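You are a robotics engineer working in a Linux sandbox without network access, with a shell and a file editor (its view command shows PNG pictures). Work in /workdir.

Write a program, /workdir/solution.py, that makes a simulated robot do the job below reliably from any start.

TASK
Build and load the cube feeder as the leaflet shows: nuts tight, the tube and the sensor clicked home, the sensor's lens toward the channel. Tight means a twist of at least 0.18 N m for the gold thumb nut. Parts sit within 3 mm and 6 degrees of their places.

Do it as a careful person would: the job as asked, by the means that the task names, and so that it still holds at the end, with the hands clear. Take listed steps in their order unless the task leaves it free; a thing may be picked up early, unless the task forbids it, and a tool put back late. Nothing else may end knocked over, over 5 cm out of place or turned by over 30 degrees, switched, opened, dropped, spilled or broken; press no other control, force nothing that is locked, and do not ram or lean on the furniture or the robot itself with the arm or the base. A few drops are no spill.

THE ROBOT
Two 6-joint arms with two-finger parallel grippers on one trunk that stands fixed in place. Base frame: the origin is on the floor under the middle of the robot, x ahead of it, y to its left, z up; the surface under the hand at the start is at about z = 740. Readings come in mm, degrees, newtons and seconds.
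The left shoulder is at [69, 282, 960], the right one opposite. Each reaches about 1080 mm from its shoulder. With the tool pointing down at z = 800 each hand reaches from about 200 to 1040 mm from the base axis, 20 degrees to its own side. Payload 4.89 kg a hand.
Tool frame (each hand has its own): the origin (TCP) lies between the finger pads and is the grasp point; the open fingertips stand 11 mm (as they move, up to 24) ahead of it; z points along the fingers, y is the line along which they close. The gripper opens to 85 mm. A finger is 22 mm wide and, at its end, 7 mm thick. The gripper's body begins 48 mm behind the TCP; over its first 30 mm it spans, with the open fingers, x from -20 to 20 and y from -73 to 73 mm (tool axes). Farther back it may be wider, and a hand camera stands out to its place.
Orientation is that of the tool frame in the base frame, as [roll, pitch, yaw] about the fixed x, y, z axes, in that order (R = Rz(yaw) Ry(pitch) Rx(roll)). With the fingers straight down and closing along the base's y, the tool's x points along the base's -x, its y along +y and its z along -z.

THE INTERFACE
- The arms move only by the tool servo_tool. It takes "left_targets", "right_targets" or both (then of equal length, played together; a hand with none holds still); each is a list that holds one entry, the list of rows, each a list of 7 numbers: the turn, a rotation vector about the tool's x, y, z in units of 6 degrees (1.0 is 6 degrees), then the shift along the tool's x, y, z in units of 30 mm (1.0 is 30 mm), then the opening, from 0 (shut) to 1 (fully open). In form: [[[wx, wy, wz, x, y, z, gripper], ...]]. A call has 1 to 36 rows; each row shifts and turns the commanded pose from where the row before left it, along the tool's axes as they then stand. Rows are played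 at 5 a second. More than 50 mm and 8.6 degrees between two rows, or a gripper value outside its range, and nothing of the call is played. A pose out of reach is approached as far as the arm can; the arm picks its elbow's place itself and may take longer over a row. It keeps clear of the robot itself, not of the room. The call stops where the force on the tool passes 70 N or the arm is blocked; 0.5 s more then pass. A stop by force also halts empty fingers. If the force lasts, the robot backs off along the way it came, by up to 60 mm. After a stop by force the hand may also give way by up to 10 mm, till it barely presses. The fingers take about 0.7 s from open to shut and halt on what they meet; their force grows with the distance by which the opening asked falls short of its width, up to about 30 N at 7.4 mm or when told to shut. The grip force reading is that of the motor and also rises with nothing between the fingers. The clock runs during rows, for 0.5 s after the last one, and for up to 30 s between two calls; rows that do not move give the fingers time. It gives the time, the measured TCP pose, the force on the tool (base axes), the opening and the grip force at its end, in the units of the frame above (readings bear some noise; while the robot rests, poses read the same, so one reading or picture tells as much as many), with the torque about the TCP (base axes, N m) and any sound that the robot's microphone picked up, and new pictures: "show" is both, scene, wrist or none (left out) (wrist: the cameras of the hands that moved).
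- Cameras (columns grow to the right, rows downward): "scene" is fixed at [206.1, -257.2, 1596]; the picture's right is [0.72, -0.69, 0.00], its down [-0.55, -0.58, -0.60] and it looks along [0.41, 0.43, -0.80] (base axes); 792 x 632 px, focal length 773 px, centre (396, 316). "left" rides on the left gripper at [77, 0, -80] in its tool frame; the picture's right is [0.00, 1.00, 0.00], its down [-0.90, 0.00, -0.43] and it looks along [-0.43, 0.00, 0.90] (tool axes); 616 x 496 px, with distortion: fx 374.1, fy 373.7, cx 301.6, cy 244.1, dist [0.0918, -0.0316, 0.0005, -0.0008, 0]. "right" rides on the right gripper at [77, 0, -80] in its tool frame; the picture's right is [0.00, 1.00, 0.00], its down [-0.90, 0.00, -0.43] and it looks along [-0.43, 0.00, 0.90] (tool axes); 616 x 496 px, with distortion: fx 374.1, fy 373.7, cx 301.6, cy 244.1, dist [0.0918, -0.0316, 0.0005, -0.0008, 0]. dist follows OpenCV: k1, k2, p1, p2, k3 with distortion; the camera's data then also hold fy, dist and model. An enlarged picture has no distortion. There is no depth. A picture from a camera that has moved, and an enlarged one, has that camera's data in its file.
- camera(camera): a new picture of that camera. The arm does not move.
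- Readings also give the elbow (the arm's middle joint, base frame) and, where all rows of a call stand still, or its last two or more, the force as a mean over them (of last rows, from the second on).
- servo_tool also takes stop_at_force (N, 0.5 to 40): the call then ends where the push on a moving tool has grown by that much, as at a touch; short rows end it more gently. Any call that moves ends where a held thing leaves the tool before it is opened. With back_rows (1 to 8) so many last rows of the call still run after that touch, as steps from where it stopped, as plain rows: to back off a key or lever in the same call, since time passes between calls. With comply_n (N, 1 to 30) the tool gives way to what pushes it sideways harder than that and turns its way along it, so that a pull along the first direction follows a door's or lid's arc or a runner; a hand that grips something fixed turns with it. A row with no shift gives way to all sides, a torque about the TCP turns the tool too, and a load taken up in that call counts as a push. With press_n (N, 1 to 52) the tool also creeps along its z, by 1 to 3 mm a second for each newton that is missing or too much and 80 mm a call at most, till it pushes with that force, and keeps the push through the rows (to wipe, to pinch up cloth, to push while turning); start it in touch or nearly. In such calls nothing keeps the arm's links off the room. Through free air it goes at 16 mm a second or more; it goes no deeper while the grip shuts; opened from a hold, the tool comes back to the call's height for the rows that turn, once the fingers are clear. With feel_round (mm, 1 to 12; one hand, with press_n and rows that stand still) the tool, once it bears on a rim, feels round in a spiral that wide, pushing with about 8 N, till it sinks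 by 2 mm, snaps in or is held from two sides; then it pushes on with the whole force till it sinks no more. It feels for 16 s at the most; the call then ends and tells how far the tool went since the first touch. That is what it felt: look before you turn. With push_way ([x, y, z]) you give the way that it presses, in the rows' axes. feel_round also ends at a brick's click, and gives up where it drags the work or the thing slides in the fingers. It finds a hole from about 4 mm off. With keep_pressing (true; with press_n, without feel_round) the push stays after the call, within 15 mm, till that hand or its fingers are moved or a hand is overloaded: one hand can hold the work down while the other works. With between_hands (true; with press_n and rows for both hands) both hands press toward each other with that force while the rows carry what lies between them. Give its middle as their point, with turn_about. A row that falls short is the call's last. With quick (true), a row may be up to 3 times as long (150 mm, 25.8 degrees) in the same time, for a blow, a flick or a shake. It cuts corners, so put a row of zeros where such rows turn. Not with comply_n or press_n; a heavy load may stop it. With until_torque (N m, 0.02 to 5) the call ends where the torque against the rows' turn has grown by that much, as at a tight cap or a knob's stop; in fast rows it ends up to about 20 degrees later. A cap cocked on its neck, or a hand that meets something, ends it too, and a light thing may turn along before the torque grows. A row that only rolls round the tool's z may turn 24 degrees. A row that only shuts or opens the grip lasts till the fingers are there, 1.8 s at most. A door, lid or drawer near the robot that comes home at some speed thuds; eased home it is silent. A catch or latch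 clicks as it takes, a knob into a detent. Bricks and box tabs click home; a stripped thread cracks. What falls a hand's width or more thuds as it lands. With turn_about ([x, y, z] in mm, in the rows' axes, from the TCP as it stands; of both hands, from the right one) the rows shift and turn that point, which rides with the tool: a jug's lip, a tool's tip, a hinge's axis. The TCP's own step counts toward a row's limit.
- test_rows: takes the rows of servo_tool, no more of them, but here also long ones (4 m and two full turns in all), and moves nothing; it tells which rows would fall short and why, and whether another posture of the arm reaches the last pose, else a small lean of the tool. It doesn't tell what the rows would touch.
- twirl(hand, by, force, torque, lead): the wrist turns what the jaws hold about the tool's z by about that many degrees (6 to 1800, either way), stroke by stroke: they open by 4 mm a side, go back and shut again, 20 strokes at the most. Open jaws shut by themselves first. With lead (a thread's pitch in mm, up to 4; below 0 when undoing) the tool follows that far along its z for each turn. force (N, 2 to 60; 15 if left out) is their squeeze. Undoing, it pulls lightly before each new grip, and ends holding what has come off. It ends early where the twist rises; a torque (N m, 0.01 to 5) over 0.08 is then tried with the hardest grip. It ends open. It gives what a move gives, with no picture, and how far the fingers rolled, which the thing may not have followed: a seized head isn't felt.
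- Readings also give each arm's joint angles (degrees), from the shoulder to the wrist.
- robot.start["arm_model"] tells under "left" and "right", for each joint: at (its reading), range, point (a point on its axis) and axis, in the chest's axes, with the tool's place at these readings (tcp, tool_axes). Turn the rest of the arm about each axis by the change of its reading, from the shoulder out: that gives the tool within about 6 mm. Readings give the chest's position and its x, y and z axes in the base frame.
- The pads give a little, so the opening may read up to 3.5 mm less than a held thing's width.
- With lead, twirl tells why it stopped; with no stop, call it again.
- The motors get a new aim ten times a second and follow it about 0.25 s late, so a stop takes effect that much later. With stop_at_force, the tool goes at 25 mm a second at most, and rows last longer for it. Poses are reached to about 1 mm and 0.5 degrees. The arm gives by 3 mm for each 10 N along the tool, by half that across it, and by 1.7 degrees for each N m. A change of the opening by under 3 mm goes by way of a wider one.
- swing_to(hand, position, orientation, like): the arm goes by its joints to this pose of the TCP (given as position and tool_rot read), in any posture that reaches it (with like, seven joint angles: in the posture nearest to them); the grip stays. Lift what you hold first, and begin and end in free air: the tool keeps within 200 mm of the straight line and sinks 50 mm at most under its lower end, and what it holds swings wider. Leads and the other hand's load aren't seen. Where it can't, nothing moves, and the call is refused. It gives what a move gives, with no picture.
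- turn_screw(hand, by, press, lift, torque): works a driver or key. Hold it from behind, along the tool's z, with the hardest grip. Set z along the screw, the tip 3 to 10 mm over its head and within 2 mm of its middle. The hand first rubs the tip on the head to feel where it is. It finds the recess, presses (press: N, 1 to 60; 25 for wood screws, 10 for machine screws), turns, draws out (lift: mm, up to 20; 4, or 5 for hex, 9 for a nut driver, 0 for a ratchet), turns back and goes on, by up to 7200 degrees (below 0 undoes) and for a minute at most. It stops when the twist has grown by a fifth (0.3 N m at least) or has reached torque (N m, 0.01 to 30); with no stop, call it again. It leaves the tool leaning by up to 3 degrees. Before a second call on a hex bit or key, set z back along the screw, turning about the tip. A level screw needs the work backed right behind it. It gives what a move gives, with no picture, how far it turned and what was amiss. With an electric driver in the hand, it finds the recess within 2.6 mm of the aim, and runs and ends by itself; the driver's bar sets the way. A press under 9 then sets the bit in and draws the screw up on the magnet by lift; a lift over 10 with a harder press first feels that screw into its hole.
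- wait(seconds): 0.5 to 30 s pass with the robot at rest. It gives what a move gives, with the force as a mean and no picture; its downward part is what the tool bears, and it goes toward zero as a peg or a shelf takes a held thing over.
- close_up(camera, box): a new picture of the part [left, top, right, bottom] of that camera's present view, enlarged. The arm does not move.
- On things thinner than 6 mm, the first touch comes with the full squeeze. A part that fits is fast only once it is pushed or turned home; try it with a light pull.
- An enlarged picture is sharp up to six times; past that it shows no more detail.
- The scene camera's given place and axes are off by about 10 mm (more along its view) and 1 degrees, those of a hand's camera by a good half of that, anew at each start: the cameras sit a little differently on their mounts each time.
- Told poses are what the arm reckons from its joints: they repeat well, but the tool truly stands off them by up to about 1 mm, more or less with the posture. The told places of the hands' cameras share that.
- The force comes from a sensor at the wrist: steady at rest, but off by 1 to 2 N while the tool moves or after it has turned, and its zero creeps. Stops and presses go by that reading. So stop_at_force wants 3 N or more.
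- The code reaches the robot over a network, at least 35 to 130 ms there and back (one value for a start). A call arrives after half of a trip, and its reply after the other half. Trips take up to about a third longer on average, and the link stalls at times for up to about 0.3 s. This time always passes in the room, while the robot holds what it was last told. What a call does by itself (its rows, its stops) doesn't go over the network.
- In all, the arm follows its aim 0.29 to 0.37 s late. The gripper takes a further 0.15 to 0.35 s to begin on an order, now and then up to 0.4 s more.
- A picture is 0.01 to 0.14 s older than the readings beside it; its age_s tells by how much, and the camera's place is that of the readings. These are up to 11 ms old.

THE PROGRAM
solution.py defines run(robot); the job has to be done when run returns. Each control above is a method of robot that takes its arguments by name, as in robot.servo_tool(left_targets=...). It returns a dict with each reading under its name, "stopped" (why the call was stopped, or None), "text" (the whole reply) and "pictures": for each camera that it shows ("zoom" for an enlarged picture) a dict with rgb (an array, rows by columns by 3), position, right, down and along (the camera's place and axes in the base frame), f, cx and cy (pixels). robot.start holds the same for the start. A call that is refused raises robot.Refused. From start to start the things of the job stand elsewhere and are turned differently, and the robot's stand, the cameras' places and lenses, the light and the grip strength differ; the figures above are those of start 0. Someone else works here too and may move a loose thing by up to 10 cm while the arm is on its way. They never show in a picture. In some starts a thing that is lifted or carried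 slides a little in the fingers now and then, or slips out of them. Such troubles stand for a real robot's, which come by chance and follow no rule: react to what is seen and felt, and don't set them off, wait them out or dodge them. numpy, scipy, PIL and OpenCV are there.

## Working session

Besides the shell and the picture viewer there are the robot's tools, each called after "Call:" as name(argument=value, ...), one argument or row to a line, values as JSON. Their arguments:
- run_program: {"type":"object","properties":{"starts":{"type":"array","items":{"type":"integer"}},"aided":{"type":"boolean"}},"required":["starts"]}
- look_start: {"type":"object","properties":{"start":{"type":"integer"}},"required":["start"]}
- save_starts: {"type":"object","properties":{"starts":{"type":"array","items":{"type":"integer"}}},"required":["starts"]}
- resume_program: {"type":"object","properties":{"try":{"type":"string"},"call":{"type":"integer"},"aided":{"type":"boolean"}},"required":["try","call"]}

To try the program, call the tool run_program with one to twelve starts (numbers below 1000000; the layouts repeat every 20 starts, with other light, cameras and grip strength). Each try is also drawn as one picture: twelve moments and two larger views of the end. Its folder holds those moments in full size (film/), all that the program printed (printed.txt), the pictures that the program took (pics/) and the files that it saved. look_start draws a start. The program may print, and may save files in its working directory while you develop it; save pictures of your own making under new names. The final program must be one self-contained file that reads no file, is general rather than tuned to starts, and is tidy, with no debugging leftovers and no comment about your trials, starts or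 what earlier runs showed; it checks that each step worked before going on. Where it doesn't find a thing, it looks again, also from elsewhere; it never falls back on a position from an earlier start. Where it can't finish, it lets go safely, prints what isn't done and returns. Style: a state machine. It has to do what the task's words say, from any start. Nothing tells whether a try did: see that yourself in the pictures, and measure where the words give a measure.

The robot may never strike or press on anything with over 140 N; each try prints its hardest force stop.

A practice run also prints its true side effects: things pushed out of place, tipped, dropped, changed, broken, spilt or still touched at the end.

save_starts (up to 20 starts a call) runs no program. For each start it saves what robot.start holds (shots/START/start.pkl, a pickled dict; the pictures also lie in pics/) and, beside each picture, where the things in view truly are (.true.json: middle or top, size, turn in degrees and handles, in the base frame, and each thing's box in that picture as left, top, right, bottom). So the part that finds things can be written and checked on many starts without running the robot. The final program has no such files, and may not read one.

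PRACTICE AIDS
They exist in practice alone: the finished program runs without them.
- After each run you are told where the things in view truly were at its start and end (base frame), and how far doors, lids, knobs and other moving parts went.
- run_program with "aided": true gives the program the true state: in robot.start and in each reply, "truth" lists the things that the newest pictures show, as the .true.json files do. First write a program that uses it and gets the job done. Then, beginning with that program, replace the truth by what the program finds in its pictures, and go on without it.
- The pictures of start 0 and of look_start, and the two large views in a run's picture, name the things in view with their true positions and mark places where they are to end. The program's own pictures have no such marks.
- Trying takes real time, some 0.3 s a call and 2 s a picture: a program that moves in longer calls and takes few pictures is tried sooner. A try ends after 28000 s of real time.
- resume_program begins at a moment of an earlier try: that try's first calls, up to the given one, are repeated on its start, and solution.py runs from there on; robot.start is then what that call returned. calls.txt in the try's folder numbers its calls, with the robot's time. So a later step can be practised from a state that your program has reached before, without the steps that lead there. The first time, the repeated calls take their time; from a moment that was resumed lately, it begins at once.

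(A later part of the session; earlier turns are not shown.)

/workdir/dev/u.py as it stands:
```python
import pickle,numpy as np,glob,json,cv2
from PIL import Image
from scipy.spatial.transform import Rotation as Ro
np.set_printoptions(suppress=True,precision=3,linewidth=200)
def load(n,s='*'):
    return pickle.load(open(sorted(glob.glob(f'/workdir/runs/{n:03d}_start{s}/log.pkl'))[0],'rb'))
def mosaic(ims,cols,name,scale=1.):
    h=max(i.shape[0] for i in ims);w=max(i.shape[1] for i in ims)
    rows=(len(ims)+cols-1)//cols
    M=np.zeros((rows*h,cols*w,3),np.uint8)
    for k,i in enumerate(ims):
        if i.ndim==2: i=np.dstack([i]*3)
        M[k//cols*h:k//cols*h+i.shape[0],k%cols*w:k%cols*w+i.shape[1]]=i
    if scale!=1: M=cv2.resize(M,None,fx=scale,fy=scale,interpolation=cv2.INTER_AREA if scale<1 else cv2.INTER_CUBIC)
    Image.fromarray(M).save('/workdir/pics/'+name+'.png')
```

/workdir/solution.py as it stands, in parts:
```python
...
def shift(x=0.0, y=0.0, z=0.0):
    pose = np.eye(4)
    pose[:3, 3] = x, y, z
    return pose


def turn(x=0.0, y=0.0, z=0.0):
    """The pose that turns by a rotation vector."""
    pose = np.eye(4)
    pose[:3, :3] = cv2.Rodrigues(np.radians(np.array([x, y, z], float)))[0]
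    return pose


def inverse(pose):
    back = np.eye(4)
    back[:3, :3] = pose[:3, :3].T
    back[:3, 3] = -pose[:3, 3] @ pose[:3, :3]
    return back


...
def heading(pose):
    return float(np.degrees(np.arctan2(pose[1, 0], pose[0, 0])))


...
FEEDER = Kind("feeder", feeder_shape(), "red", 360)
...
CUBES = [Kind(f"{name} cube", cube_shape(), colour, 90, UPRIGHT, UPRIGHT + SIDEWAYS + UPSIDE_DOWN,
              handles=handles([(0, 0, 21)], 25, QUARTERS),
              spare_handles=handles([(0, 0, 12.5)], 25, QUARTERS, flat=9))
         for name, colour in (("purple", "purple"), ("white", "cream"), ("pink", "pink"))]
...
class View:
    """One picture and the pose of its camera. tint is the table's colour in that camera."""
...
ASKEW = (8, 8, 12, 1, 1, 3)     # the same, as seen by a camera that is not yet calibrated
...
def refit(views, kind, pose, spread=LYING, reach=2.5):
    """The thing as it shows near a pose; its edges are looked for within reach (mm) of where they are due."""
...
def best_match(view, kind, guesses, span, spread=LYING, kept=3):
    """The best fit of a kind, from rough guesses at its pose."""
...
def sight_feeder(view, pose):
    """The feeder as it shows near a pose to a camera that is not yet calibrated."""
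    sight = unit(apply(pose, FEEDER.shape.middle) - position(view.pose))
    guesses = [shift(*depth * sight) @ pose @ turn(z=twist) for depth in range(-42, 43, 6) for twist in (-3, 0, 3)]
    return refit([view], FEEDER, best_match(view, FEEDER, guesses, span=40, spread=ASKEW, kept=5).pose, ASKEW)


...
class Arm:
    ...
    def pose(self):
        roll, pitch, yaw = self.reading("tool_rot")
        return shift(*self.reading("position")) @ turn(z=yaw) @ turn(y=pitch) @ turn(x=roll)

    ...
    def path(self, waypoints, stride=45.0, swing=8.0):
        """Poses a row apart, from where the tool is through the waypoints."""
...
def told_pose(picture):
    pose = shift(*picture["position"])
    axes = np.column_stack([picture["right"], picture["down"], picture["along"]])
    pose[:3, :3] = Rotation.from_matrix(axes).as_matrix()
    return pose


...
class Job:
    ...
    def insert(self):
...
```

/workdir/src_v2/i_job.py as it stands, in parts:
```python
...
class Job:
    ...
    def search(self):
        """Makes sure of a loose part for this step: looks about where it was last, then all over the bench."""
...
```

Call:
run_program(
  starts=[200,201,202,203,204,205,206,207,208,213,222,225],
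)

```text
start 200: the program ran to its end; ended at 1000 s after 353 calls; force stops 0; side effects: none; picture: runs/054_start200/film.png
truly, at the start (base frame, mm): blue pusher middle [532.0, 277.0, 765.0], turned -168.0 degrees; orange bridge middle [774.0, 337.0, 751.0], turned 29.0 degrees; purple cube middle [716.0, -4.0, 752.0], turned -70.0 degrees; white cube middle [839.0, 123.0, 752.0], turned 33.0 degrees; pink cube middle [673.0, -59.0, 752.0], turned 73.0 degrees; steel weight middle [470.0, 130.0, 762.0], turned 9.0 degrees; gold thumb nut middle [807.0, 219.0, 747.0], turned -107.0 degrees; gold thumb nut middle [500.0, 17.0, 747.0], turned 39.0 degrees; magazine tube middle [638.0, -249.0, 771.0], turned 133.0 degrees; green sensor middle [679.0, 438.0, 762.0], turned -127.0 degrees; sensor stand middle [665.0, 505.0, 748.0], turned -90.0 degrees
truly, at the end (base frame, mm): blue pusher middle [695.0, 209.0, 783.0], turned -90.0 degrees; orange bridge middle [695.0, 160.0, 796.0], turned 91.0 degrees; purple cube middle [695.0, 160.0, 770.0], turned -92.0 degrees; white cube middle [696.0, 160.0, 795.0], turned 1.0 degrees; pink cube middle [694.0, 160.0, 820.0], turned 91.0 degrees; steel weight middle [695.0, 161.0, 855.0], turned 1.0 degrees; gold thumb nut middle [639.0, 160.0, 800.0], turned -162.0 degrees; gold thumb nut middle [751.0, 160.0, 800.0], turned 44.0 degrees; magazine tube middle [695.0, 160.0, 824.0], turned 90.0 degrees; sensor stand middle [665.0, 505.0, 748.0], turned -90.0 degrees
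done: pusher in the channel
CARRY: the fingers are empty
VERIFY: the sensor is not home
done: sensor clicked into its socket
done: bridge on the studs
done: first nut tight
done: second nut tight
done: tube clicked into the bridge
done: purple cube in the tube
done: white cube in the tube
done: pink cube in the tube
done: weight on the cubes

start 201: the program ran to its end; ended at 1041 s after 357 calls; force stops 0; side effects: none; picture: runs/054_start201/film.png
truly, at the start (base frame, mm): blue pusher middle [531.0, 445.0, 765.0], turned -162.0 degrees; orange bridge middle [818.0, 446.0, 751.0], turned -1.0 degrees; purple cube middle [840.0, -289.0, 752.0], turned 151.0 degrees; white cube middle [709.0, -154.0, 752.0], turned -33.0 degrees; pink cube middle [645.0, -251.0, 752.0], turned 28.0 degrees; steel weight middle [739.0, -224.0, 762.0], turned 125.0 degrees; gold thumb nut middle [694.0, -55.0, 747.0], turned 118.0 degrees; gold thumb nut middle [540.0, -64.0, 747.0], turned -121.0 degrees; magazine tube middle [854.0, -141.0, 771.0], turned -139.0 degrees; green sensor middle [601.0, 54.0, 762.0], turned -16.0 degrees; sensor stand middle [715.0, 455.0, 748.0], turned -90.0 degrees
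truly, at the end (base frame, mm): blue pusher middle [746.0, 160.0, 783.0], turned -90.0 degrees; orange bridge middle [745.0, 110.0, 796.0], turned -90.0 degrees; purple cube middle [745.0, 111.0, 770.0], turned 177.0 degrees; white cube middle [745.0, 110.0, 795.0], turned 0.0 degrees; pink cube middle [744.0, 110.0, 820.0], turned -2.0 degrees; steel weight middle [745.0, 110.0, 855.0], turned -180.0 degrees; gold thumb nut middle [689.0, 110.0, 800.0], turned 71.0 degrees; gold thumb nut middle [801.0, 110.0, 800.0], turned -88.0 degrees; magazine tube middle [745.0, 110.0, 824.0], turned 180.0 degrees; green sensor middle [793.0, 35.0, 772.0], turned -91.0 degrees; sensor stand middle [715.0, 455.0, 748.0], turned -90.0 degrees
done: pusher in the channel
done: sensor clicked into its socket
done: bridge on the studs
done: first nut tight
GRASP: the fingers are empty
done: second nut tight
done: tube clicked into the bridge
done: purple cube in the tube
done: white cube in the tube
done: pink cube in the tube
done: weight on the cubes

start 202: the program ran to its end; ended at 927 s after 351 calls; force stops 0; side effects: none; picture: runs/054_start202/film.png
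truly, at the start (base frame, mm): blue pusher middle [898.0, -26.0, 765.0], turned -93.0 degrees; orange bridge middle [699.0, 200.0, 751.0], turned -97.0 degrees; purple cube middle [662.0, -23.0, 752.0], turned 2.0 degrees; white cube middle [925.0, 121.0, 752.0], turned -154.0 degrees; pink cube middle [525.0, -196.0, 752.0], turned -120.0 degrees; steel weight middle [836.0, -158.0, 762.0], turned 53.0 degrees; gold thumb nut middle [911.0, -280.0, 747.0], turned 49.0 degrees; gold thumb nut middle [704.0, -283.0, 747.0], turned 81.0 degrees; magazine tube middle [770.0, -353.0, 771.0], turned 87.0 degrees; green sensor middle [971.0, 315.0, 762.0], turned 28.0 degrees; sensor stand middle [765.0, 355.0, 748.0], turned -90.0 degrees
truly, at the end (base frame, mm): blue pusher middle [795.0, 60.0, 783.0], turned -90.0 degrees; orange bridge middle [795.0, 11.0, 796.0], turned -90.0 degrees; purple cube middle [795.0, 12.0, 770.0], turned 0.0 degrees; white cube middle [795.0, 10.0, 795.0], turned 179.0 degrees; pink cube middle [796.0, 10.0, 820.0], turned -90.0 degrees; steel weight middle [794.0, 11.0, 855.0], turned 90.0 degrees; gold thumb nut middle [851.0, 10.0, 800.0], turned 55.0 degrees; gold thumb nut middle [739.0, 10.0, 800.0], turned 78.0 degrees; magazine tube middle [795.0, 11.0, 824.0], turned 90.0 degrees; green sensor middle [843.0, -65.0, 772.0], turned -90.0 degrees; black thumb nut middle [675.0, 695.0, 747.0], turned 90.0 degrees; sensor stand middle [765.0, 355.0, 748.0], turned -90.0 degrees
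done: pusher in the channel
done: sensor clicked into its socket
done: bridge on the studs
done: first nut tight
done: second nut tight
done: tube clicked into the bridge
done: purple cube in the tube
done: white cube in the tube
done: pink cube in the tube
done: weight on the cubes

start 203: the program ran to its end; ended at 927 s after 346 calls; force stops 0; side effects: none; picture: runs/054_start203/film.png
truly, at the start (base frame, mm): blue pusher middle [807.0, 298.0, 765.0], turned 46.0 degrees; orange bridge middle [680.0, 338.0, 751.0], turned -56.0 degrees; purple cube middle [820.0, -14.0, 752.0], turned 63.0 degrees; white cube middle [818.0, 201.0, 752.0], turned 153.0 degrees; pink cube middle [947.0, -284.0, 752.0], turned -56.0 degrees; steel weight middle [839.0, 52.0, 762.0], turned 147.0 degrees; gold thumb nut middle [695.0, -202.0, 747.0], turned -52.0 degrees; gold thumb nut middle [889.0, -175.0, 747.0], turned 57.0 degrees; magazine tube middle [536.0, 68.0, 771.0], turned 173.0 degrees; green sensor middle [518.0, 133.0, 762.0], turned -141.0 degrees; sensor stand middle [665.0, 455.0, 748.0], turned -90.0 degrees
truly, at the end (base frame, mm): orange bridge middle [695.0, 110.0, 796.0], turned -90.0 degrees; purple cube middle [695.0, 110.0, 770.0], turned 88.0 degrees; white cube middle [694.0, 111.0, 795.0], turned -180.0 degrees; pink cube middle [695.0, 111.0, 820.0], turned -90.0 degrees; steel weight middle [696.0, 109.0, 855.0], turned -180.0 degrees; gold thumb nut middle [639.0, 110.0, 800.0], turned -45.0 degrees; gold thumb nut middle [751.0, 110.0, 800.0], turned 63.0 degrees; magazine tube middle [695.0, 110.0, 824.0], turned -179.0 degrees; sensor stand middle [665.0, 455.0, 748.0], turned -90.0 degrees; scrap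 tray middle [715.0, 650.0, 751.0], turned -93.0 degrees
done: pusher in the channel
done: sensor clicked into its socket
done: bridge on the studs
done: first nut tight
done: second nut tight
done: tube clicked into the bridge
done: purple cube in the tube
done: white cube in the tube
done: pink cube in the tube
done: weight on the cubes

start 204: the program ran to its end; ended at 942 s after 344 calls; force stops 0; side effects: none; picture: runs/054_start204/film.png
truly, at the start (base frame, mm): blue pusher middle [864.0, 208.0, 765.0], turned 4.0 degrees; orange bridge middle [553.0, 93.0, 751.0], turned -13.0 degrees; purple cube middle [802.0, -292.0, 752.0], turned -106.0 degrees; white cube middle [888.0, 73.0, 752.0], turned -29.0 degrees; pink cube middle [523.0, -180.0, 752.0], turned 174.0 degrees; steel weight middle [546.0, -122.0, 762.0], turned -46.0 degrees; gold thumb nut middle [781.0, -101.0, 747.0], turned -80.0 degrees; gold thumb nut middle [883.0, -186.0, 747.0], turned -110.0 degrees; magazine tube middle [609.0, -79.0, 771.0], turned -130.0 degrees; green sensor middle [862.0, 3.0, 762.0], turned -164.0 degrees; sensor stand middle [715.0, 405.0, 748.0], turned -90.0 degrees
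truly, at the end (base frame, mm): blue pusher middle [745.0, 110.0, 783.0], turned -90.0 degrees; orange bridge middle [745.0, 60.0, 796.0], turned -90.0 degrees; purple cube middle [745.0, 61.0, 770.0], turned -90.0 degrees; white cube middle [745.0, 59.0, 795.0], turned 0.0 degrees; pink cube middle [746.0, 61.0, 820.0], turned -89.0 degrees; steel weight middle [746.0, 60.0, 855.0], turned 1.0 degrees; gold thumb nut middle [689.0, 60.0, 800.0], turned -130.0 degrees; gold thumb nut middle [801.0, 60.0, 800.0], turned -107.0 degrees; magazine tube middle [745.0, 60.0, 824.0], turned -90.0 degrees; sensor stand middle [715.0, 405.0, 748.0], turned -90.0 degrees; black thumb nut middle [625.0, 745.0, 747.0], turned 90.0 degrees; scrap tray middle [765.0, 600.0, 751.0], turned -93.0 degrees
done: pusher in the channel
done: sensor clicked into its socket
done: bridge on the studs
done: first nut tight
done: second nut tight
done: tube clicked into the bridge
done: purple cube in the tube
done: white cube in the tube
done: pink cube in the tube
done: weight on the cubes

start 205: the program ran to its end; ended at 1029 s after 379 calls; force stops 0; side effects: none; picture: runs/054_start205/film.png
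truly, at the start (base frame, mm): blue pusher middle [865.0, 153.0, 765.0], turned 82.0 degrees; orange bridge middle [639.0, 224.0, 751.0], turned -40.0 degrees; purple cube middle [886.0, 21.0, 752.0], turned 101.0 degrees; white cube middle [827.0, -168.0, 752.0], turned -163.0 degrees; pink cube middle [693.0, -58.0, 752.0], turned -125.0 degrees; steel weight middle [617.0, 49.0, 762.0], turned 40.0 degrees; gold thumb nut middle [843.0, 69.0, 747.0], turned 174.0 degrees; gold thumb nut middle [743.0, -257.0, 747.0], turned 140.0 degrees; magazine tube middle [761.0, -84.0, 771.0], turned -97.0 degrees; green sensor middle [572.0, 371.0, 762.0], turned -66.0 degrees; sensor stand middle [715.0, 455.0, 748.0], turned -90.0 degrees
truly, at the end (base frame, mm): blue pusher middle [745.0, 163.0, 783.0], turned -90.0 degrees; orange bridge middle [745.0, 110.0, 796.0], turned -90.0 degrees; purple cube middle [744.0, 109.0, 770.0], turned 89.0 degrees; white cube middle [744.0, 111.0, 795.0], turned -180.0 degrees; pink cube middle [744.0, 110.0, 820.0], turned -89.0 degrees; steel weight middle [746.0, 110.0, 855.0], turned 92.0 degrees; gold thumb nut middle [689.0, 110.0, 800.0], turned 114.0 degrees; gold thumb nut middle [801.0, 110.0, 800.0], turned 178.0 degrees; magazine tube middle [745.0, 110.0, 824.0], turned -90.0 degrees; green sensor middle [793.0, 35.0, 772.0], turned -90.0 degrees; sensor stand middle [715.0, 455.0, 748.0], turned -90.0 degrees
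done: pusher in the channel
done: pusher in the channel
done: sensor clicked into its socket
done: bridge on the studs
done: first nut tight
done: second nut tight
done: tube clicked into the bridge
done: purple cube in the tube
NUDGE_CUBE: the first cube is off its place, and can't be got at now
done: white cube in the tube
NUDGE_CUBE: the first cube is off its place, and can't be got at now
done: pink cube in the tube
NUDGE_CUBE: the first cube is off its place, and can't be got at now
done: weight on the cubes

start 206: the program ran to its end; ended at 1024 s after 354 calls; force stops 0; side effects: none; picture: runs/054_start206/film.png
truly, at the start (base frame, mm): blue pusher middle [663.0, 315.0, 765.0], turned 89.0 degrees; orange bridge middle [470.0, 183.0, 751.0], turned 5.0 degrees; purple cube middle [678.0, -273.0, 752.0], turned 153.0 degrees; white cube middle [616.0, -262.0, 752.0], turned 78.0 degrees; pink cube middle [764.0, -61.0, 752.0], turned 178.0 degrees; steel weight middle [792.0, 87.0, 762.0], turned 12.0 degrees; gold thumb nut middle [548.0, 55.0, 747.0], turned -64.0 degrees; gold thumb nut middle [588.0, -167.0, 747.0], turned -109.0 degrees; magazine tube middle [716.0, -154.0, 771.0], turned 38.0 degrees; green sensor middle [609.0, 275.0, 762.0], turned 125.0 degrees; sensor stand middle [615.0, 405.0, 748.0], turned -90.0 degrees
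truly, at the end (base frame, mm): blue pusher middle [645.0, 110.0, 783.0], turned -90.0 degrees; orange bridge middle [645.0, 60.0, 796.0], turned 90.0 degrees; purple cube middle [646.0, 61.0, 770.0], turned 180.0 degrees; white cube middle [646.0, 59.0, 795.0], turned 91.0 degrees; pink cube middle [645.0, 60.0, 820.0], turned -174.0 degrees; steel weight middle [645.0, 60.0, 855.0], turned 0.0 degrees; gold thumb nut middle [589.0, 60.0, 800.0], turned -158.0 degrees; gold thumb nut middle [701.0, 60.0, 800.0], turned -101.0 degrees; magazine tube middle [645.0, 60.0, 824.0], turned 1.0 degrees; green sensor middle [693.0, -15.0, 772.0], turned -90.0 degrees; sensor stand middle [615.0, 405.0, 748.0], turned -90.0 degrees; scrap tray middle [665.0, 600.0, 751.0], turned -93.0 degrees; black thumb nut middle [525.0, 745.0, 747.0], turned 90.0 degrees
done: pusher in the channel
done: sensor clicked into its socket
done: bridge on the studs
done: first nut tight
done: second nut tight
done: tube clicked into the bridge
done: purple cube in the tube
done: white cube in the tube
done: pink cube in the tube
done: weight on the cubes

start 207: the program ran to its end; ended at 959 s after 349 calls; force stops 0; side effects: none; picture: runs/054_start207/film.png
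truly, at the start (base frame, mm): blue pusher middle [737.0, 223.0, 765.0], turned 74.0 degrees; orange bridge middle [541.0, 162.0, 751.0], turned -81.0 degrees; purple cube middle [511.0, 1.0, 752.0], turned 67.0 degrees; white cube middle [838.0, 16.0, 752.0], turned -50.0 degrees; pink cube middle [814.0, -80.0, 752.0], turned -74.0 degrees; steel weight middle [732.0, -156.0, 762.0], turned -2.0 degrees; gold thumb nut middle [794.0, -127.0, 747.0], turned -86.0 degrees; gold thumb nut middle [491.0, -295.0, 747.0], turned -48.0 degrees; magazine tube middle [486.0, -216.0, 771.0], turned -114.0 degrees; green sensor middle [801.0, 148.0, 762.0], turned 107.0 degrees; sensor stand middle [665.0, 355.0, 748.0], turned -90.0 degrees
truly, at the end (base frame, mm): blue pusher middle [695.0, 60.0, 783.0], turned -90.0 degrees; orange bridge middle [696.0, 10.0, 796.0], turned -90.0 degrees; purple cube middle [696.0, 10.0, 770.0], turned 88.0 degrees; white cube middle [695.0, 11.0, 795.0], turned 0.0 degrees; pink cube middle [696.0, 10.0, 820.0], turned -92.0 degrees; steel weight middle [696.0, 10.0, 855.0], turned 0.0 degrees; gold thumb nut middle [639.0, 10.0, 800.0], turned -45.0 degrees; gold thumb nut middle [751.0, 10.0, 800.0], turned -17.0 degrees; magazine tube middle [696.0, 10.0, 824.0], turned -90.0 degrees; green sensor middle [743.0, -65.0, 772.0], turned -90.0 degrees; sensor stand middle [665.0, 355.0, 748.0], turned -90.0 degrees; black thumb nut middle [575.0, 695.0, 747.0], turned 90.0 degrees; scrap tray middle [715.0, 550.0, 751.0], turned -93.0 degrees
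done: pusher in the channel
done: sensor clicked into its socket
done: bridge on the studs
done: first nut tight
CARRY: the fingers are empty
done: second nut tight
done: tube clicked into the bridge
done: purple cube in the tube
done: white cube in the tube
done: pink cube in the tube
done: weight on the cubes

start 208: the program ran to its end; ended at 1118 s after 448 calls; force stops 0; side effects: none; picture: runs/054_start208/film.png
truly, at the start (base frame, mm): blue pusher middle [649.0, 339.0, 765.0], turned 116.0 degrees; orange bridge middle [812.0, 396.0, 751.0], turned -178.0 degrees; purple cube middle [656.0, -291.0, 752.0], turned -72.0 degrees; white cube middle [861.0, 208.0, 752.0], turned -47.0 degrees; pink cube middle [491.0, -97.0, 752.0], turned 98.0 degrees; steel weight middle [700.0, -37.0, 762.0], turned 63.0 degrees; gold thumb nut middle [676.0, -95.0, 747.0], turned 52.0 degrees; gold thumb nut middle [591.0, -98.0, 747.0], turned -180.0 degrees; magazine tube middle [734.0, -158.0, 771.0], turned -145.0 degrees; green sensor middle [851.0, 288.0, 762.0], turned -11.0 degrees; sensor stand middle [715.0, 455.0, 748.0], turned -90.0 degrees
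truly, at the end (base frame, mm): blue pusher middle [746.0, 159.0, 783.0], turned -90.0 degrees; orange bridge middle [745.0, 110.0, 796.0], turned 90.0 degrees; purple cube middle [744.0, 111.0, 770.0], turned -89.0 degrees; white cube middle [745.0, 110.0, 795.0], turned 4.0 degrees; pink cube middle [745.0, 110.0, 820.0], turned 178.0 degrees; steel weight middle [745.0, 111.0, 855.0], turned 91.0 degrees; gold thumb nut middle [801.0, 110.0, 800.0], turned 23.0 degrees; gold thumb nut middle [689.0, 110.0, 800.0], turned 151.0 degrees; magazine tube middle [745.0, 110.0, 824.0], turned -180.0 degrees; green sensor middle [793.0, 35.0, 772.0], turned -89.0 degrees; sensor stand middle [715.0, 455.0, 748.0], turned -90.0 degrees
done: pusher in the channel
done: sensor clicked into its socket
GRASP: the bridge is no longer where it was
done: bridge on the studs
CARRY: the fingers are empty
done: first nut tight
done: second nut tight
done: tube clicked into the bridge
done: purple cube in the tube
done: first cube shoved under the tube
done: pusher in the channel
done: white cube in the tube
done: pink cube in the tube
done: weight on the cubes

start 213: the program ran to its end; ended at 970 s after 377 calls; force stops 0; side effects: none; picture: runs/054_start213/film.png
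truly, at the start (base frame, mm): blue pusher middle [527.0, 433.0, 765.0], turned -121.0 degrees; orange bridge middle [824.0, 451.0, 751.0], turned -177.0 degrees; purple cube middle [627.0, 114.0, 752.0], turned -142.0 degrees; white cube middle [595.0, 212.0, 752.0], turned -168.0 degrees; pink cube middle [526.0, 83.0, 752.0], turned 53.0 degrees; steel weight middle [636.0, -109.0, 762.0], turned 13.0 degrees; gold thumb nut middle [752.0, -281.0, 747.0], turned -44.0 degrees; gold thumb nut middle [793.0, -69.0, 747.0], turned -124.0 degrees; magazine tube middle [733.0, -223.0, 771.0], turned -68.0 degrees; green sensor middle [634.0, 494.0, 762.0], turned -120.0 degrees; sensor stand middle [715.0, 505.0, 748.0], turned -90.0 degrees
truly, at the end (base frame, mm): blue pusher middle [744.0, 210.0, 783.0], turned -90.0 degrees; orange bridge middle [745.0, 160.0, 796.0], turned 90.0 degrees; purple cube middle [745.0, 161.0, 770.0], turned -178.0 degrees; white cube middle [745.0, 161.0, 795.0], turned 180.0 degrees; pink cube middle [746.0, 161.0, 820.0], turned 90.0 degrees; steel weight middle [745.0, 160.0, 855.0], turned -1.0 degrees; gold thumb nut middle [801.0, 160.0, 800.0], turned 49.0 degrees; gold thumb nut middle [689.0, 160.0, 800.0], turned -125.0 degrees; magazine tube middle [745.0, 160.0, 824.0], turned -90.0 degrees; sensor stand middle [715.0, 505.0, 748.0], turned -90.0 degrees
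done: pusher in the channel
done: sensor clicked into its socket
done: bridge on the studs
done: first nut tight
GRASP: the nut is no longer where it was
done: second nut tight
CARRY: the fingers are empty
done: tube clicked into the bridge
done: purple cube in the tube
done: white cube in the tube
done: pink cube in the tube
done: weight on the cubes

start 222: the program ran to its end; ended at 914 s after 349 calls; force stops 0; side effects: none; picture: runs/054_start222/film.png
truly, at the start (base frame, mm): blue pusher middle [898.0, -26.0, 765.0], turned -93.0 degrees; orange bridge middle [699.0, 200.0, 751.0], turned -97.0 degrees; purple cube middle [662.0, -23.0, 752.0], turned 2.0 degrees; white cube middle [925.0, 121.0, 752.0], turned -154.0 degrees; pink cube middle [525.0, -196.0, 752.0], turned -120.0 degrees; steel weight middle [836.0, -158.0, 762.0], turned 53.0 degrees; gold thumb nut middle [911.0, -280.0, 747.0], turned 49.0 degrees; gold thumb nut middle [704.0, -283.0, 747.0], turned 81.0 degrees; magazine tube middle [770.0, -353.0, 771.0], turned 87.0 degrees; green sensor middle [971.0, 315.0, 762.0], turned 28.0 degrees; sensor stand middle [765.0, 355.0, 748.0], turned -90.0 degrees
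truly, at the end (base frame, mm): blue pusher middle [795.0, 60.0, 783.0], turned -90.0 degrees; orange bridge middle [795.0, 10.0, 796.0], turned -90.0 degrees; purple cube middle [795.0, 9.0, 770.0], turned -1.0 degrees; white cube middle [794.0, 12.0, 795.0], turned -180.0 degrees; pink cube middle [795.0, 11.0, 820.0], turned -90.0 degrees; steel weight middle [796.0, 11.0, 855.0], turned 90.0 degrees; gold thumb nut middle [851.0, 10.0, 800.0], turned 54.0 degrees; gold thumb nut middle [739.0, 10.0, 800.0], turned 82.0 degrees; magazine tube middle [795.0, 10.0, 824.0], turned 90.0 degrees; green sensor middle [843.0, -65.0, 772.0], turned -90.0 degrees; black thumb nut middle [675.0, 695.0, 747.0], turned 90.0 degrees; sensor stand middle [765.0, 355.0, 748.0], turned -90.0 degrees
done: pusher in the channel
done: pusher in the channel
done: sensor clicked into its socket
done: bridge on the studs
done: first nut tight
done: second nut tight
done: tube clicked into the bridge
done: purple cube in the tube
done: white cube in the tube
done: pink cube in the tube
done: weight on the cubes

start 225: the program ran to its end; ended at 932 s after 351 calls; force stops 0; side effects: none; picture: runs/054_start225/film.png
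truly, at the start (base frame, mm): blue pusher middle [865.0, 153.0, 765.0], turned 82.0 degrees; orange bridge middle [639.0, 224.0, 751.0], turned -40.0 degrees; purple cube middle [886.0, 21.0, 752.0], turned 101.0 degrees; white cube middle [827.0, -168.0, 752.0], turned -163.0 degrees; pink cube middle [693.0, -58.0, 752.0], turned -125.0 degrees; steel weight middle [617.0, 49.0, 762.0], turned 40.0 degrees; gold thumb nut middle [843.0, 69.0, 747.0], turned 174.0 degrees; gold thumb nut middle [743.0, -257.0, 747.0], turned 140.0 degrees; magazine tube middle [761.0, -84.0, 771.0], turned -97.0 degrees; green sensor middle [572.0, 371.0, 762.0], turned -66.0 degrees; sensor stand middle [715.0, 455.0, 748.0], turned -90.0 degrees; scrap tray middle [765.0, 650.0, 751.0], turned -93.0 degrees
truly, at the end (base frame, mm): blue pusher middle [744.0, 160.0, 783.0], turned -90.0 degrees; orange bridge middle [745.0, 110.0, 796.0], turned -90.0 degrees; purple cube middle [744.0, 109.0, 770.0], turned 90.0 degrees; white cube middle [745.0, 110.0, 795.0], turned 179.0 degrees; pink cube middle [746.0, 111.0, 820.0], turned -90.0 degrees; steel weight middle [745.0, 110.0, 855.0], turned 91.0 degrees; gold thumb nut middle [689.0, 110.0, 800.0], turned 118.0 degrees; gold thumb nut middle [801.0, 110.0, 800.0], turned 179.0 degrees; magazine tube middle [745.0, 110.0, 824.0], turned -90.0 degrees; sensor stand middle [715.0, 455.0, 748.0], turned -90.0 degrees
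done: pusher in the channel
done: sensor clicked into its socket
done: bridge on the studs
done: first nut tight
done: second nut tight
done: tube clicked into the bridge
done: purple cube in the tube
done: white cube in the tube
done: pink cube in the tube
done: weight on the cubes
```

```bash
cd /workdir/dev; python t91.py 054 200:695:160 201:745:110 202:795:10 203:695:110 204:745:60 205:745:110 206:645:60 207:695:10 208:745:110 213:745:160 222:795:10 225:745:110; tail -62 ../runs/054_start206/calls.txt | cut -c1-110; ls ../runs/054_start206/pics/*zoom.png | tail -20 | xargs -n1 basename | tr '\n' ' '
cat > t92.py <<'EOF'
from u import *
ims=[]
for p in sorted(glob.glob('/workdir/runs/054_start206/pics/*zoom.png'))[-18:]:
    i=cv2.resize(np.array(Image.open(p).convert('RGB')),(308,248),interpolation=cv2.INTER_AREA); cv2.putText(i,p[-12:-9],(5,20),0,0.7,(255,0,0),2); ims.append(i)
mosaic(ims,6,'p206')
EOF
python t92.py
```

```text
200 | 391_zoom.json | feeder e0.95 | pusher [ 2.1 -0.4] = 2.1 mm, -0.2 deg, e0.92 | sensor [0.2 0. ] = 0.2 mm, -1.1 deg, e0.80
201 | 397_zoom.json | feeder e0.96 | pusher [1.8 0.6] = 1.9 mm, -0.2 deg, e0.92 | sensor [-0. -0.] = 0.0 mm, -2.9 deg, e0.90
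202 | 387_zoom.json | feeder e0.89 | pusher [ 1.6 -0.1] = 1.6 mm, -0.6 deg, e0.92 | sensor [-0.2 -0. ] = 0.2 mm, -1.8 deg, e0.91
203 | 383_zoom.json | feeder e0.95 | pusher [ 2.  -0.4] = 2.0 mm, -0.6 deg, e0.93 | sensor [0.3 0.1] = 0.3 mm, 0.3 deg, e0.79
204 | 381_zoom.json | feeder e0.96 | pusher [1.4 0.1] = 1.4 mm, -0.2 deg, e0.94 | sensor [-0.   0.1] = 0.1 mm, -3.0 deg, e0.86
205 | 410_zoom.json | feeder e0.94 | pusher [-0.9  0.2] = 0.9 mm, 0.1 deg, e0.91 | sensor [0.2 0.1] = 0.3 mm, -0.5 deg, e0.80
206 | 393_zoom.json | feeder e0.92 | pusher [ 1.4 -0.6] = 1.5 mm, -0.6 deg, e0.92 | sensor [0.1 0. ] = 0.1 mm, -1.8 deg, e0.84
207 | 389_zoom.json | feeder e0.97 | pusher [1.8 0.3] = 1.9 mm, -0.4 deg, e0.88 | sensor [0.2 0.1] = 0.3 mm, -0.6 deg, e0.82
208 | 491_zoom.json | feeder e0.99 | pusher [2.5 0.4] = 2.6 mm, -0.4 deg, e0.90 | sensor [0.3 0.1] = 0.3 mm, 0.8 deg, e0.80
213 | 416_zoom.json | feeder e0.93 | pusher [ 1.9 -0.7] = 2.1 mm, -0.7 deg, e0.88 | sensor [0.1 0. ] = 0.1 mm, -2.2 deg, e0.88
222 | 386_zoom.json | feeder e0.98 | pusher [ 2.4 -0.4] = 2.4 mm, -0.3 deg, e0.77 | sensor [-0. -0.] = 0.0 mm, -2.5 deg, e0.89
225 | 388_zoom.json | feeder e0.97 | pusher [ 1.8 -1. ] = 2.0 mm, -0.3 deg, e0.92 | sensor [-0.1  0.1] = 0.1 mm, -3.6 deg, e0.84
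293 934.5 s close_up
294 936.4 s servo_tool
295 936.5 s camera
296 936.5 s close_up
297 941.2 s servo_tool
298 941.3 s camera
299 941.5 s close_up
300 946.7 s servo_tool
301 946.8 s camera
302 946.9 s close_up
303 948.3 s servo_tool
304 950.8 s servo_tool
305 950.9 s close_up
306 952.4 s servo_tool
307 954.3 s servo_tool
308 954.3 s close_up
309 957.6 s servo_tool
310 957.6 s close_up
311 958.0 s camera
312 959.7 s servo_tool
313 962.4 s servo_tool
314 962.5 s close_up
315 962.8 s camera
316 964.2 s servo_tool
317 966.6 s servo_tool
318 968.5 s servo_tool
319 970.6 s servo_tool
320 970.6 s camera
321 970.8 s close_up
322 972.6 s servo_tool
323 972.6 s camera
324 972.7 s close_up
325 977.4 s servo_tool
326 977.4 s camera
327 977.7 s close_up
328 982.6 s servo_tool
329 987.3 s servo_tool
330 987.4 s camera
331 987.5 s close_up
332 988.9 s servo_tool
333 991.4 s servo_tool
334 991.4 s close_up
335 993.0 s servo_tool
336 994.9 s servo_tool
337 994.9 s close_up
338 998.2 s servo_tool
339 998.3 s close_up
340 998.8 s camera
341 1000.3 s servo_tool
342 1004.8 s servo_tool
343 1007.1 s servo_tool
344 1009.0 s servo_tool
345 1010.9 s servo_tool
346 1010.9 s camera
347 1011.0 s close_up
348 1014.5 s servo_tool
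349 1014.6 s camera
350 1014.6 s close_up
351 1019.3 s servo_tool
352 1019.4 s camera
353 1019.5 s close_up
354 1024.2 s servo_tool
324_zoom.png 328_zoom.png 334_zoom.png 337_zoom.png 340_zoom.png 343_zoom.png 346_zoom.png 350_zoom.png 352_zoom.png 356_zoom.png 363_zoom.png 366_zoom.png 369_zoom.png 373_zoom.png 376_zoom.png 379_zoom.png 381_zoom.png 390_zoom.png 393_zoom.png 396_zoom.png 
```

View /workdir/pics/p206.png

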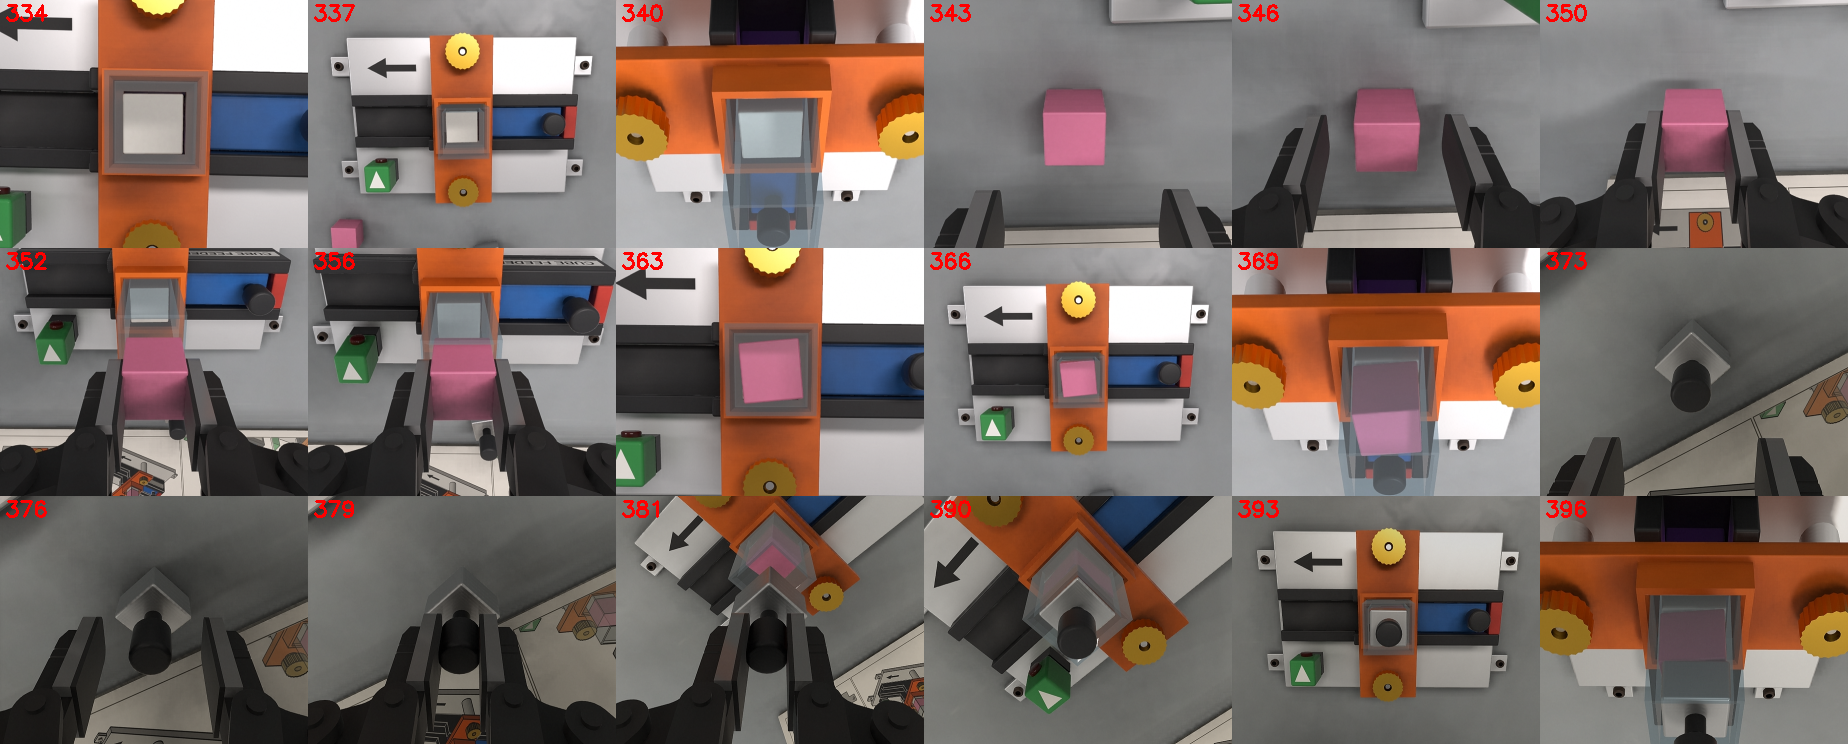

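```bash
cd /workdir; sed -n 1,56p src/f_hand.py; grep -n "def tube_shape" -A16 src/c_parts.py; grep -n "def bridge_shape" -A16 src/c_parts.py; grep -n "^ENCLOSED" src/*.py; grep -n "def holds" -B1 -A5 src/g_arm.py; grep -n "def path" -A16 src/g_arm.py;  grep -n "def effort" -A8 src/g_arm.py; grep -n "def room" -A8 src/h_bench.py; grep -n "def turned_like" -A8 src/c_parts.py; grep -h "verify face" runs/0[45]*/trace.txt | awk '{print $3,$(NF-4),$(NF-1),$NF}' | awk '{t=($2+405)%90-45; printf "%s %.1f %s\n",$1,t,$3}' | sort -k2,2g | awk 'NR<=8{print} {a[NR]=$0} END{print "... n="NR; for(i=NR-7;i<=NR;i++)print a[i]}'
```

```text
# ---------------------------------------------------------------- the gripper

FULL_OPENING = 85.0
BARELY_OPEN = 1.0


def fingertip(opening):
    """How far ahead of the TCP the fingertips stand; they swing on links."""
    return np.sqrt(57.15 ** 2 - (opening / 2 - 5.6) ** 2) - 32.55


def finger_boxes(opening):
    """The fingers as boxes (x0, x1, y0, y1, z0, z1) in the tool's frame."""
    tip, half = fingertip(opening), opening / 2
    boxes = []
    for side in (-1, 1):
        for width, inner, outer, back, front in ((11, 0, 6.6, 6.5, 0), (11, 0, 13.5, 43, 6.5), (18, 3, 31, 72, 43)):
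            across = sorted((side * (half + inner), side * (half + outer)))
            boxes.append((-width, width, *across, tip - back, tip - front))
    return boxes


PALM = (-20, 20, -35, 35, -48, -48)
BODY_BOXES = [(-20, 20, -73, 73, -80, -48), (-56, 40, -40, 40, -125, -80), (40, 100, -15, 15, -120, -78),
              (-40, 40, -40, 40, -205, -125), (-55, 55, -55, 55, -300, -205)]


@lru_cache(maxsize=None)
def finger_shape(opening):
    shape = Shape(1)
    for *outline, z0, z1 in finger_boxes(opening):
        shape.block(rectangle(*outline), z0, z1)
    return shape


def box_points(box, spacing):
    """Points on a box's faces."""
    axes = [np.linspace(low, high, int(np.ceil((high - low) / spacing)) + 1) for low, high in zip(box[::2], box[1::2])]
    points = np.array(list(itertools.product(*axes)))
    return points[np.any((points == box[::2]) | (points == box[1::2]), axis=1)]


@lru_cache(maxsize=None)
def gripper_points(*openings):
    """Points all over the gripper, with its fingers at each of these openings."""
    fingers = [box_points(box, 8) for opening in openings for box in finger_boxes(opening)]
    return np.vstack(fingers + [box_points(PALM, 5)] + [box_points(box, 22) for box in BODY_BOXES])


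# The open tool aslant, with one fingertip resting on the level z = 0 and reaching along -x as far as the origin.
POKING = (shift(z=22 * np.sin(np.radians(55))) @ POINTING_DOWN @ turn(y=55)
          @ shift(-11, -FULL_OPENING / 2 - 5, -fingertip(FULL_OPENING)))


@dataclass(frozen=True, eq=False)
class Grip:
55:def tube_shape():
56-    return Shape(3).ring(square(34.2), square(27.5), 0, 62, painted=True).loop(square(27.5), 0)
57-
58-
59-def cube_shape():
60-    return Shape(2).prism(square(25), 0, 25, painted=True, rounding=0.8)
61-
62-
63-def weight_shape():
64-    shape = Shape(2).prism(square(24.6), 0, 17.7, rounding=0.4).prism(circle(7.6), 17.7, 28.3, painted=True)
65-    return shape.prism(circle(16), 28.3, 44.3, painted=True, rounding=1)
66-
67-
68-def stand_shape():
69-    return Shape(3).prism(square(50), 0, 5, painted=True).ring(square(21), square(12.6), 5, 17, painted=True)
70-
71-
45:def bridge_shape():
46-    shape = Shape(3).ring(rectangle(-25, 25, -70, 70), square(27.5), 0, 8, painted=True)
47-    shape.ring(square(44.2), square(34.6), 8, 22, painted=True).loop(square(38.1), 22)
48-    return shape.loop(square(27.5), 0).loop(circle(7.75, 0, 56), 8).loop(circle(7.75, 0, -56), 8)
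49-
50-
51-def nut_shape():
52-    return Shape(2).prism(circle(14), 0, 5, painted=True).prism(circle(25.5), 5, 15, painted=True).loop(circle(6.6), 15)
53-
54-
55-def tube_shape():
56-    return Shape(3).ring(square(34.2), square(27.5), 0, 62, painted=True).loop(square(27.5), 0)
57-
58-
59-def cube_shape():
60-    return Shape(2).prism(square(25), 0, 25, painted=True, rounding=0.8)
61-
src/e_find.py:7:ENCLOSED = (2, 2, 3, 0, 0, 3)   # the same for a cube in the tube
46-    @property
47:    def holds(self):
48-        return self.opening == 0 and self.width > 4
49-
50-    # reach
51-
52-    def posture(self, pose):
89:    def path(self, waypoints, stride=45.0, swing=8.0):
90-        """Poses a row apart, from where the tool is through the waypoints."""
91-        poses = [self.aim]
92-        for waypoint in waypoints:
93-            start, end = self.coordinates(poses[-1]), self.coordinates(waypoint)
94-            count = max(np.linalg.norm((end - start)[:3]) / stride, np.linalg.norm((end - start)[3:]) / swing * 1.2)
95-            for x, y, z, slant_x, slant_y, yaw in np.linspace(start, end, int(np.ceil(count)) + 1)[1:]:
96-                poses.append(shift(x, y, z) @ turn(slant_x, slant_y) @ turn(z=yaw) @ POINTING_DOWN)
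97-        return poses
98-
99-    # moves
100-
101-    def call(self, control, **arguments):
102-        """Calls one of the robot's controls; returns why it stopped early, or None."""
103-        self.reply = getattr(self.robot, control)(**arguments)
104-        self.aim = self.pose
105-        sounds = " ".join(line for line in self.reply["text"].splitlines() if line.startswith("heard"))
85:    def effort(self, pose):
86-        """How awkward a pose is for this arm."""
87-        return (self.winding(pose) / 130) ** 2 + 10 * max(self.stretch(pose) - 0.88, 0)
88-
89-    def path(self, waypoints, stride=45.0, swing=8.0):
90-        """Poses a row apart, from where the tool is through the waypoints."""
91-        poses = [self.aim]
92-        for waypoint in waypoints:
93-            start, end = self.coordinates(poses[-1]), self.coordinates(waypoint)
88:    def room(self, points, *but):
89-        """The least gap between some points and the things on the bench, up to 40 mm."""
90-        least = 40.0
91-        for thing in self.things(*but):
92-            shape = thing.kind.shape
93-            own = apply(inverse(thing.pose), points)
94-            nearby = np.all(np.abs(own - shape.middle) < shape.size / 2 + least, axis=1)
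95-            if nearby.any():
96-                least = shape.gaps(own[nearby]).min(initial=least)
118:    def turned_like(self, pose, other):
119-        """A pose of this kind, turned as its symmetry allows so as to be nearest to another."""
120-        twist = heading(inverse(pose) @ other)
121-        return pose @ turn(z=round(twist / self.symmetry) * self.symmetry)
122-
123-
124-ROUND = 1
125-ALONG_Y, ALONG_X = (0, 180), (90, 270)
126-QUARTERS = ALONG_Y + ALONG_X
... n=0







awk: cmd. line:1: (FILENAME=- FNR=1) fatal: attempt to access field -1
```

```bash
cd /workdir/dev; cat > t93.py <<'EOF'
import sys,glob,json; sys.path.insert(0,'/workdir')
from solution import *
from PIL import Image
def view(n):
    z=f'/workdir/runs/054_start206/pics/{n}_zoom.json'
    p=json.load(open(z)); rgb=np.asarray(Image.open(z[:-4]+'png').convert('RGB'),np.float32)
    return View(rgb,np.array([p['f']]*2),np.array([p['cx'],p['cy']])-.5,None,told_pose(p),np.array([125.,125,123]))
v=view(366)
F=sight_feeder(v,shift(645,60,740)@turn(z=-90)); print('feeder',heading(F.pose),F.edges)
for n in (363,366):
    v=view(n)
    G=refit([v],FEEDER,sight_feeder(v,F.pose).pose,ASKEW) if n==366 else F
    seat=G.pose@shift(z=68)
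    c=best_match(v,CUBES[2],[seat@turn(z=t) for t in (-4,0,4)],span=4,spread=(2,2,3,0,0,10))
    print(n,'fit',round(heading(inverse(seat)@c.pose),2),round(c.edges,2))
    r=v.rgb; m=((r[...,0]-r[...,1]>50)&(r[...,2]-r[...,1]>15)).astype(np.uint8)
    k=max(cv2.findContours(m,0,1)[0],key=len)[:,0].astype(float)
    d=np.c_[(k-v.centre)/v.focal,np.ones(len(k))]; T=inverse(seat)@v.pose; d=d@T[:3,:3].T
    P=(T[:3,3]+d*((25-T[2,3])/d[:,2:]))[:,:2]; P-=P.mean(0); out=[]
    for q in range(4):
        a=np.radians(90*q+5.5); Q=P@np.array([[np.cos(a),-np.sin(a)],[np.sin(a),np.cos(a)]])
        s=Q[(Q[:,1]>10)&(abs(Q[:,0])<10)]; out.append(5.5+np.degrees(np.arctan(np.polyfit(s[:,0],s[:,1],1)[0])))
    print('   sides',np.round(out,1),round(np.mean(out),2))
for w in (27.4,27.5,27.6): print(w,round(np.degrees(np.arcsin(w/25/2**.5))-45,2))
EOF
python t93.py; cd ..; grep -h "verify face" runs/0[345]*/trace.txt | python -c "
import sys,re
R=[]
for l in sys.stdin:
    m=re.search(r'face (\w+).*yaw (\S+).* e(\S+)',l)
    if m and float(m[3])>.7: R.append((round(abs((float(m[2])+45)%90-45),1),m[1]))
R.sort(); print(len(R),R[-12:])"
```

```text
36 [(1.0, 'white'), (1.0, 'white'), (1.1, 'pink'), (1.1, 'white'), (1.4, 'pink'), (1.8, 'pink'), (2.0, 'pink'), (2.0, 'white'), (2.2, 'pink'), (3.0, 'pink'), (3.5, 'pink'), (4.0, 'white')]Traceback (most recent call last):
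  File "/workdir/dev/t93.py", line 9, in <module>
    F=sight_feeder(v,shift(645,60,740)@turn(z=-90)); print('feeder',heading(F.pose),F.edges)
  File "/workdir/solution.py", line 903, in sight_feeder
    return refit([view], FEEDER, best_match(view, FEEDER, guesses, span=40, spread=ASKEW, kept=5).pose, ASKEW)
                                 ~~~~~~~~~~^^^^^^^^^^^^^^^^^^^^^^^^^^^^^^^^^^^^^^^^^^^^^^^^^^^^^^
  File "/workdir/solution.py", line 778, in best_match
    rough = [refit([small], kind, pose, spread) for _, pose in ranked[:kept]]
             ~~~~~^^^^^^^^^^^^^^^^^^^^^^^^^^^^^
  File "/workdir/solution.py", line 763, in refit
    return Thing(kind, found, np.mean(edges), np.mean([colour_overlap(view, kind, found) for view in views]))
                                                       ~~~~~~~~~~~~~~^^^^^^^^^^^^^^^^^^^
  File "/workdir/solution.py", line 750, in colour_overlap
    shown = view.coloured(kind.colour)[pixels[:, 1], pixels[:, 0]]
            ~~~~~~~~~~~~~^^^^^^^^^^^^^
  File "/workdir/solution.py", line 567, in coloured
    hue, saturation, brightness = self.tones
                                  ^^^^^^^^^^
    val = self.func(instance)
  File "/workdir/solution.py", line 562, in tones
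    tones = cv2.cvtColor(np.maximum(cv2.GaussianBlur(self.rgb, (0, 0), 1.2), 1) / self.tint, cv2.COLOR_RGB2HSV)
cv2.error: OpenCV(4.12.0) /io/opencv/modules/imgproc/src/color.simd_helpers.hpp:94: error: (-2:Unspecified error) in function 'cv::impl::{anonymous}::CvtHelper<VScn, VDcn, VDepth, sizePolicy>::CvtHelper(cv::InputArray, cv::OutputArray, int) [with VScn = cv::impl::{anonymous}::Set<3, 4>; VDcn = cv::impl::{anonymous}::Set<3>; VDepth = cv::impl::{anonymous}::Set<0, 5>; cv::impl::{anonymous}::SizePolicy sizePolicy = cv::impl::<unnamed>::NONE; cv::InputArray = const cv::_InputArray&; cv::OutputArray = const cv::_OutputArray&]'
> Unsupported depth of input image:
>     'VDepth::contains(depth)'
> where
>     'depth' is 6 (CV_64F)
```

```bash
cd /workdir/dev; sed -i 's/np.array(\[125.,125,123\])/np.array([125,125,123],np.float32)/' t93.py; python t93.py
```

```text
feeder -89.98154156725846 0.75
363 fit 5.73 1.0
   sides [5.8 5.8 5.7 5.7] 5.75
366 fit 5.61 0.85
   sides [5.9 5.9 4.4 5.5] 5.41
27.4 5.8
27.5 6.06
27.6 6.32
```

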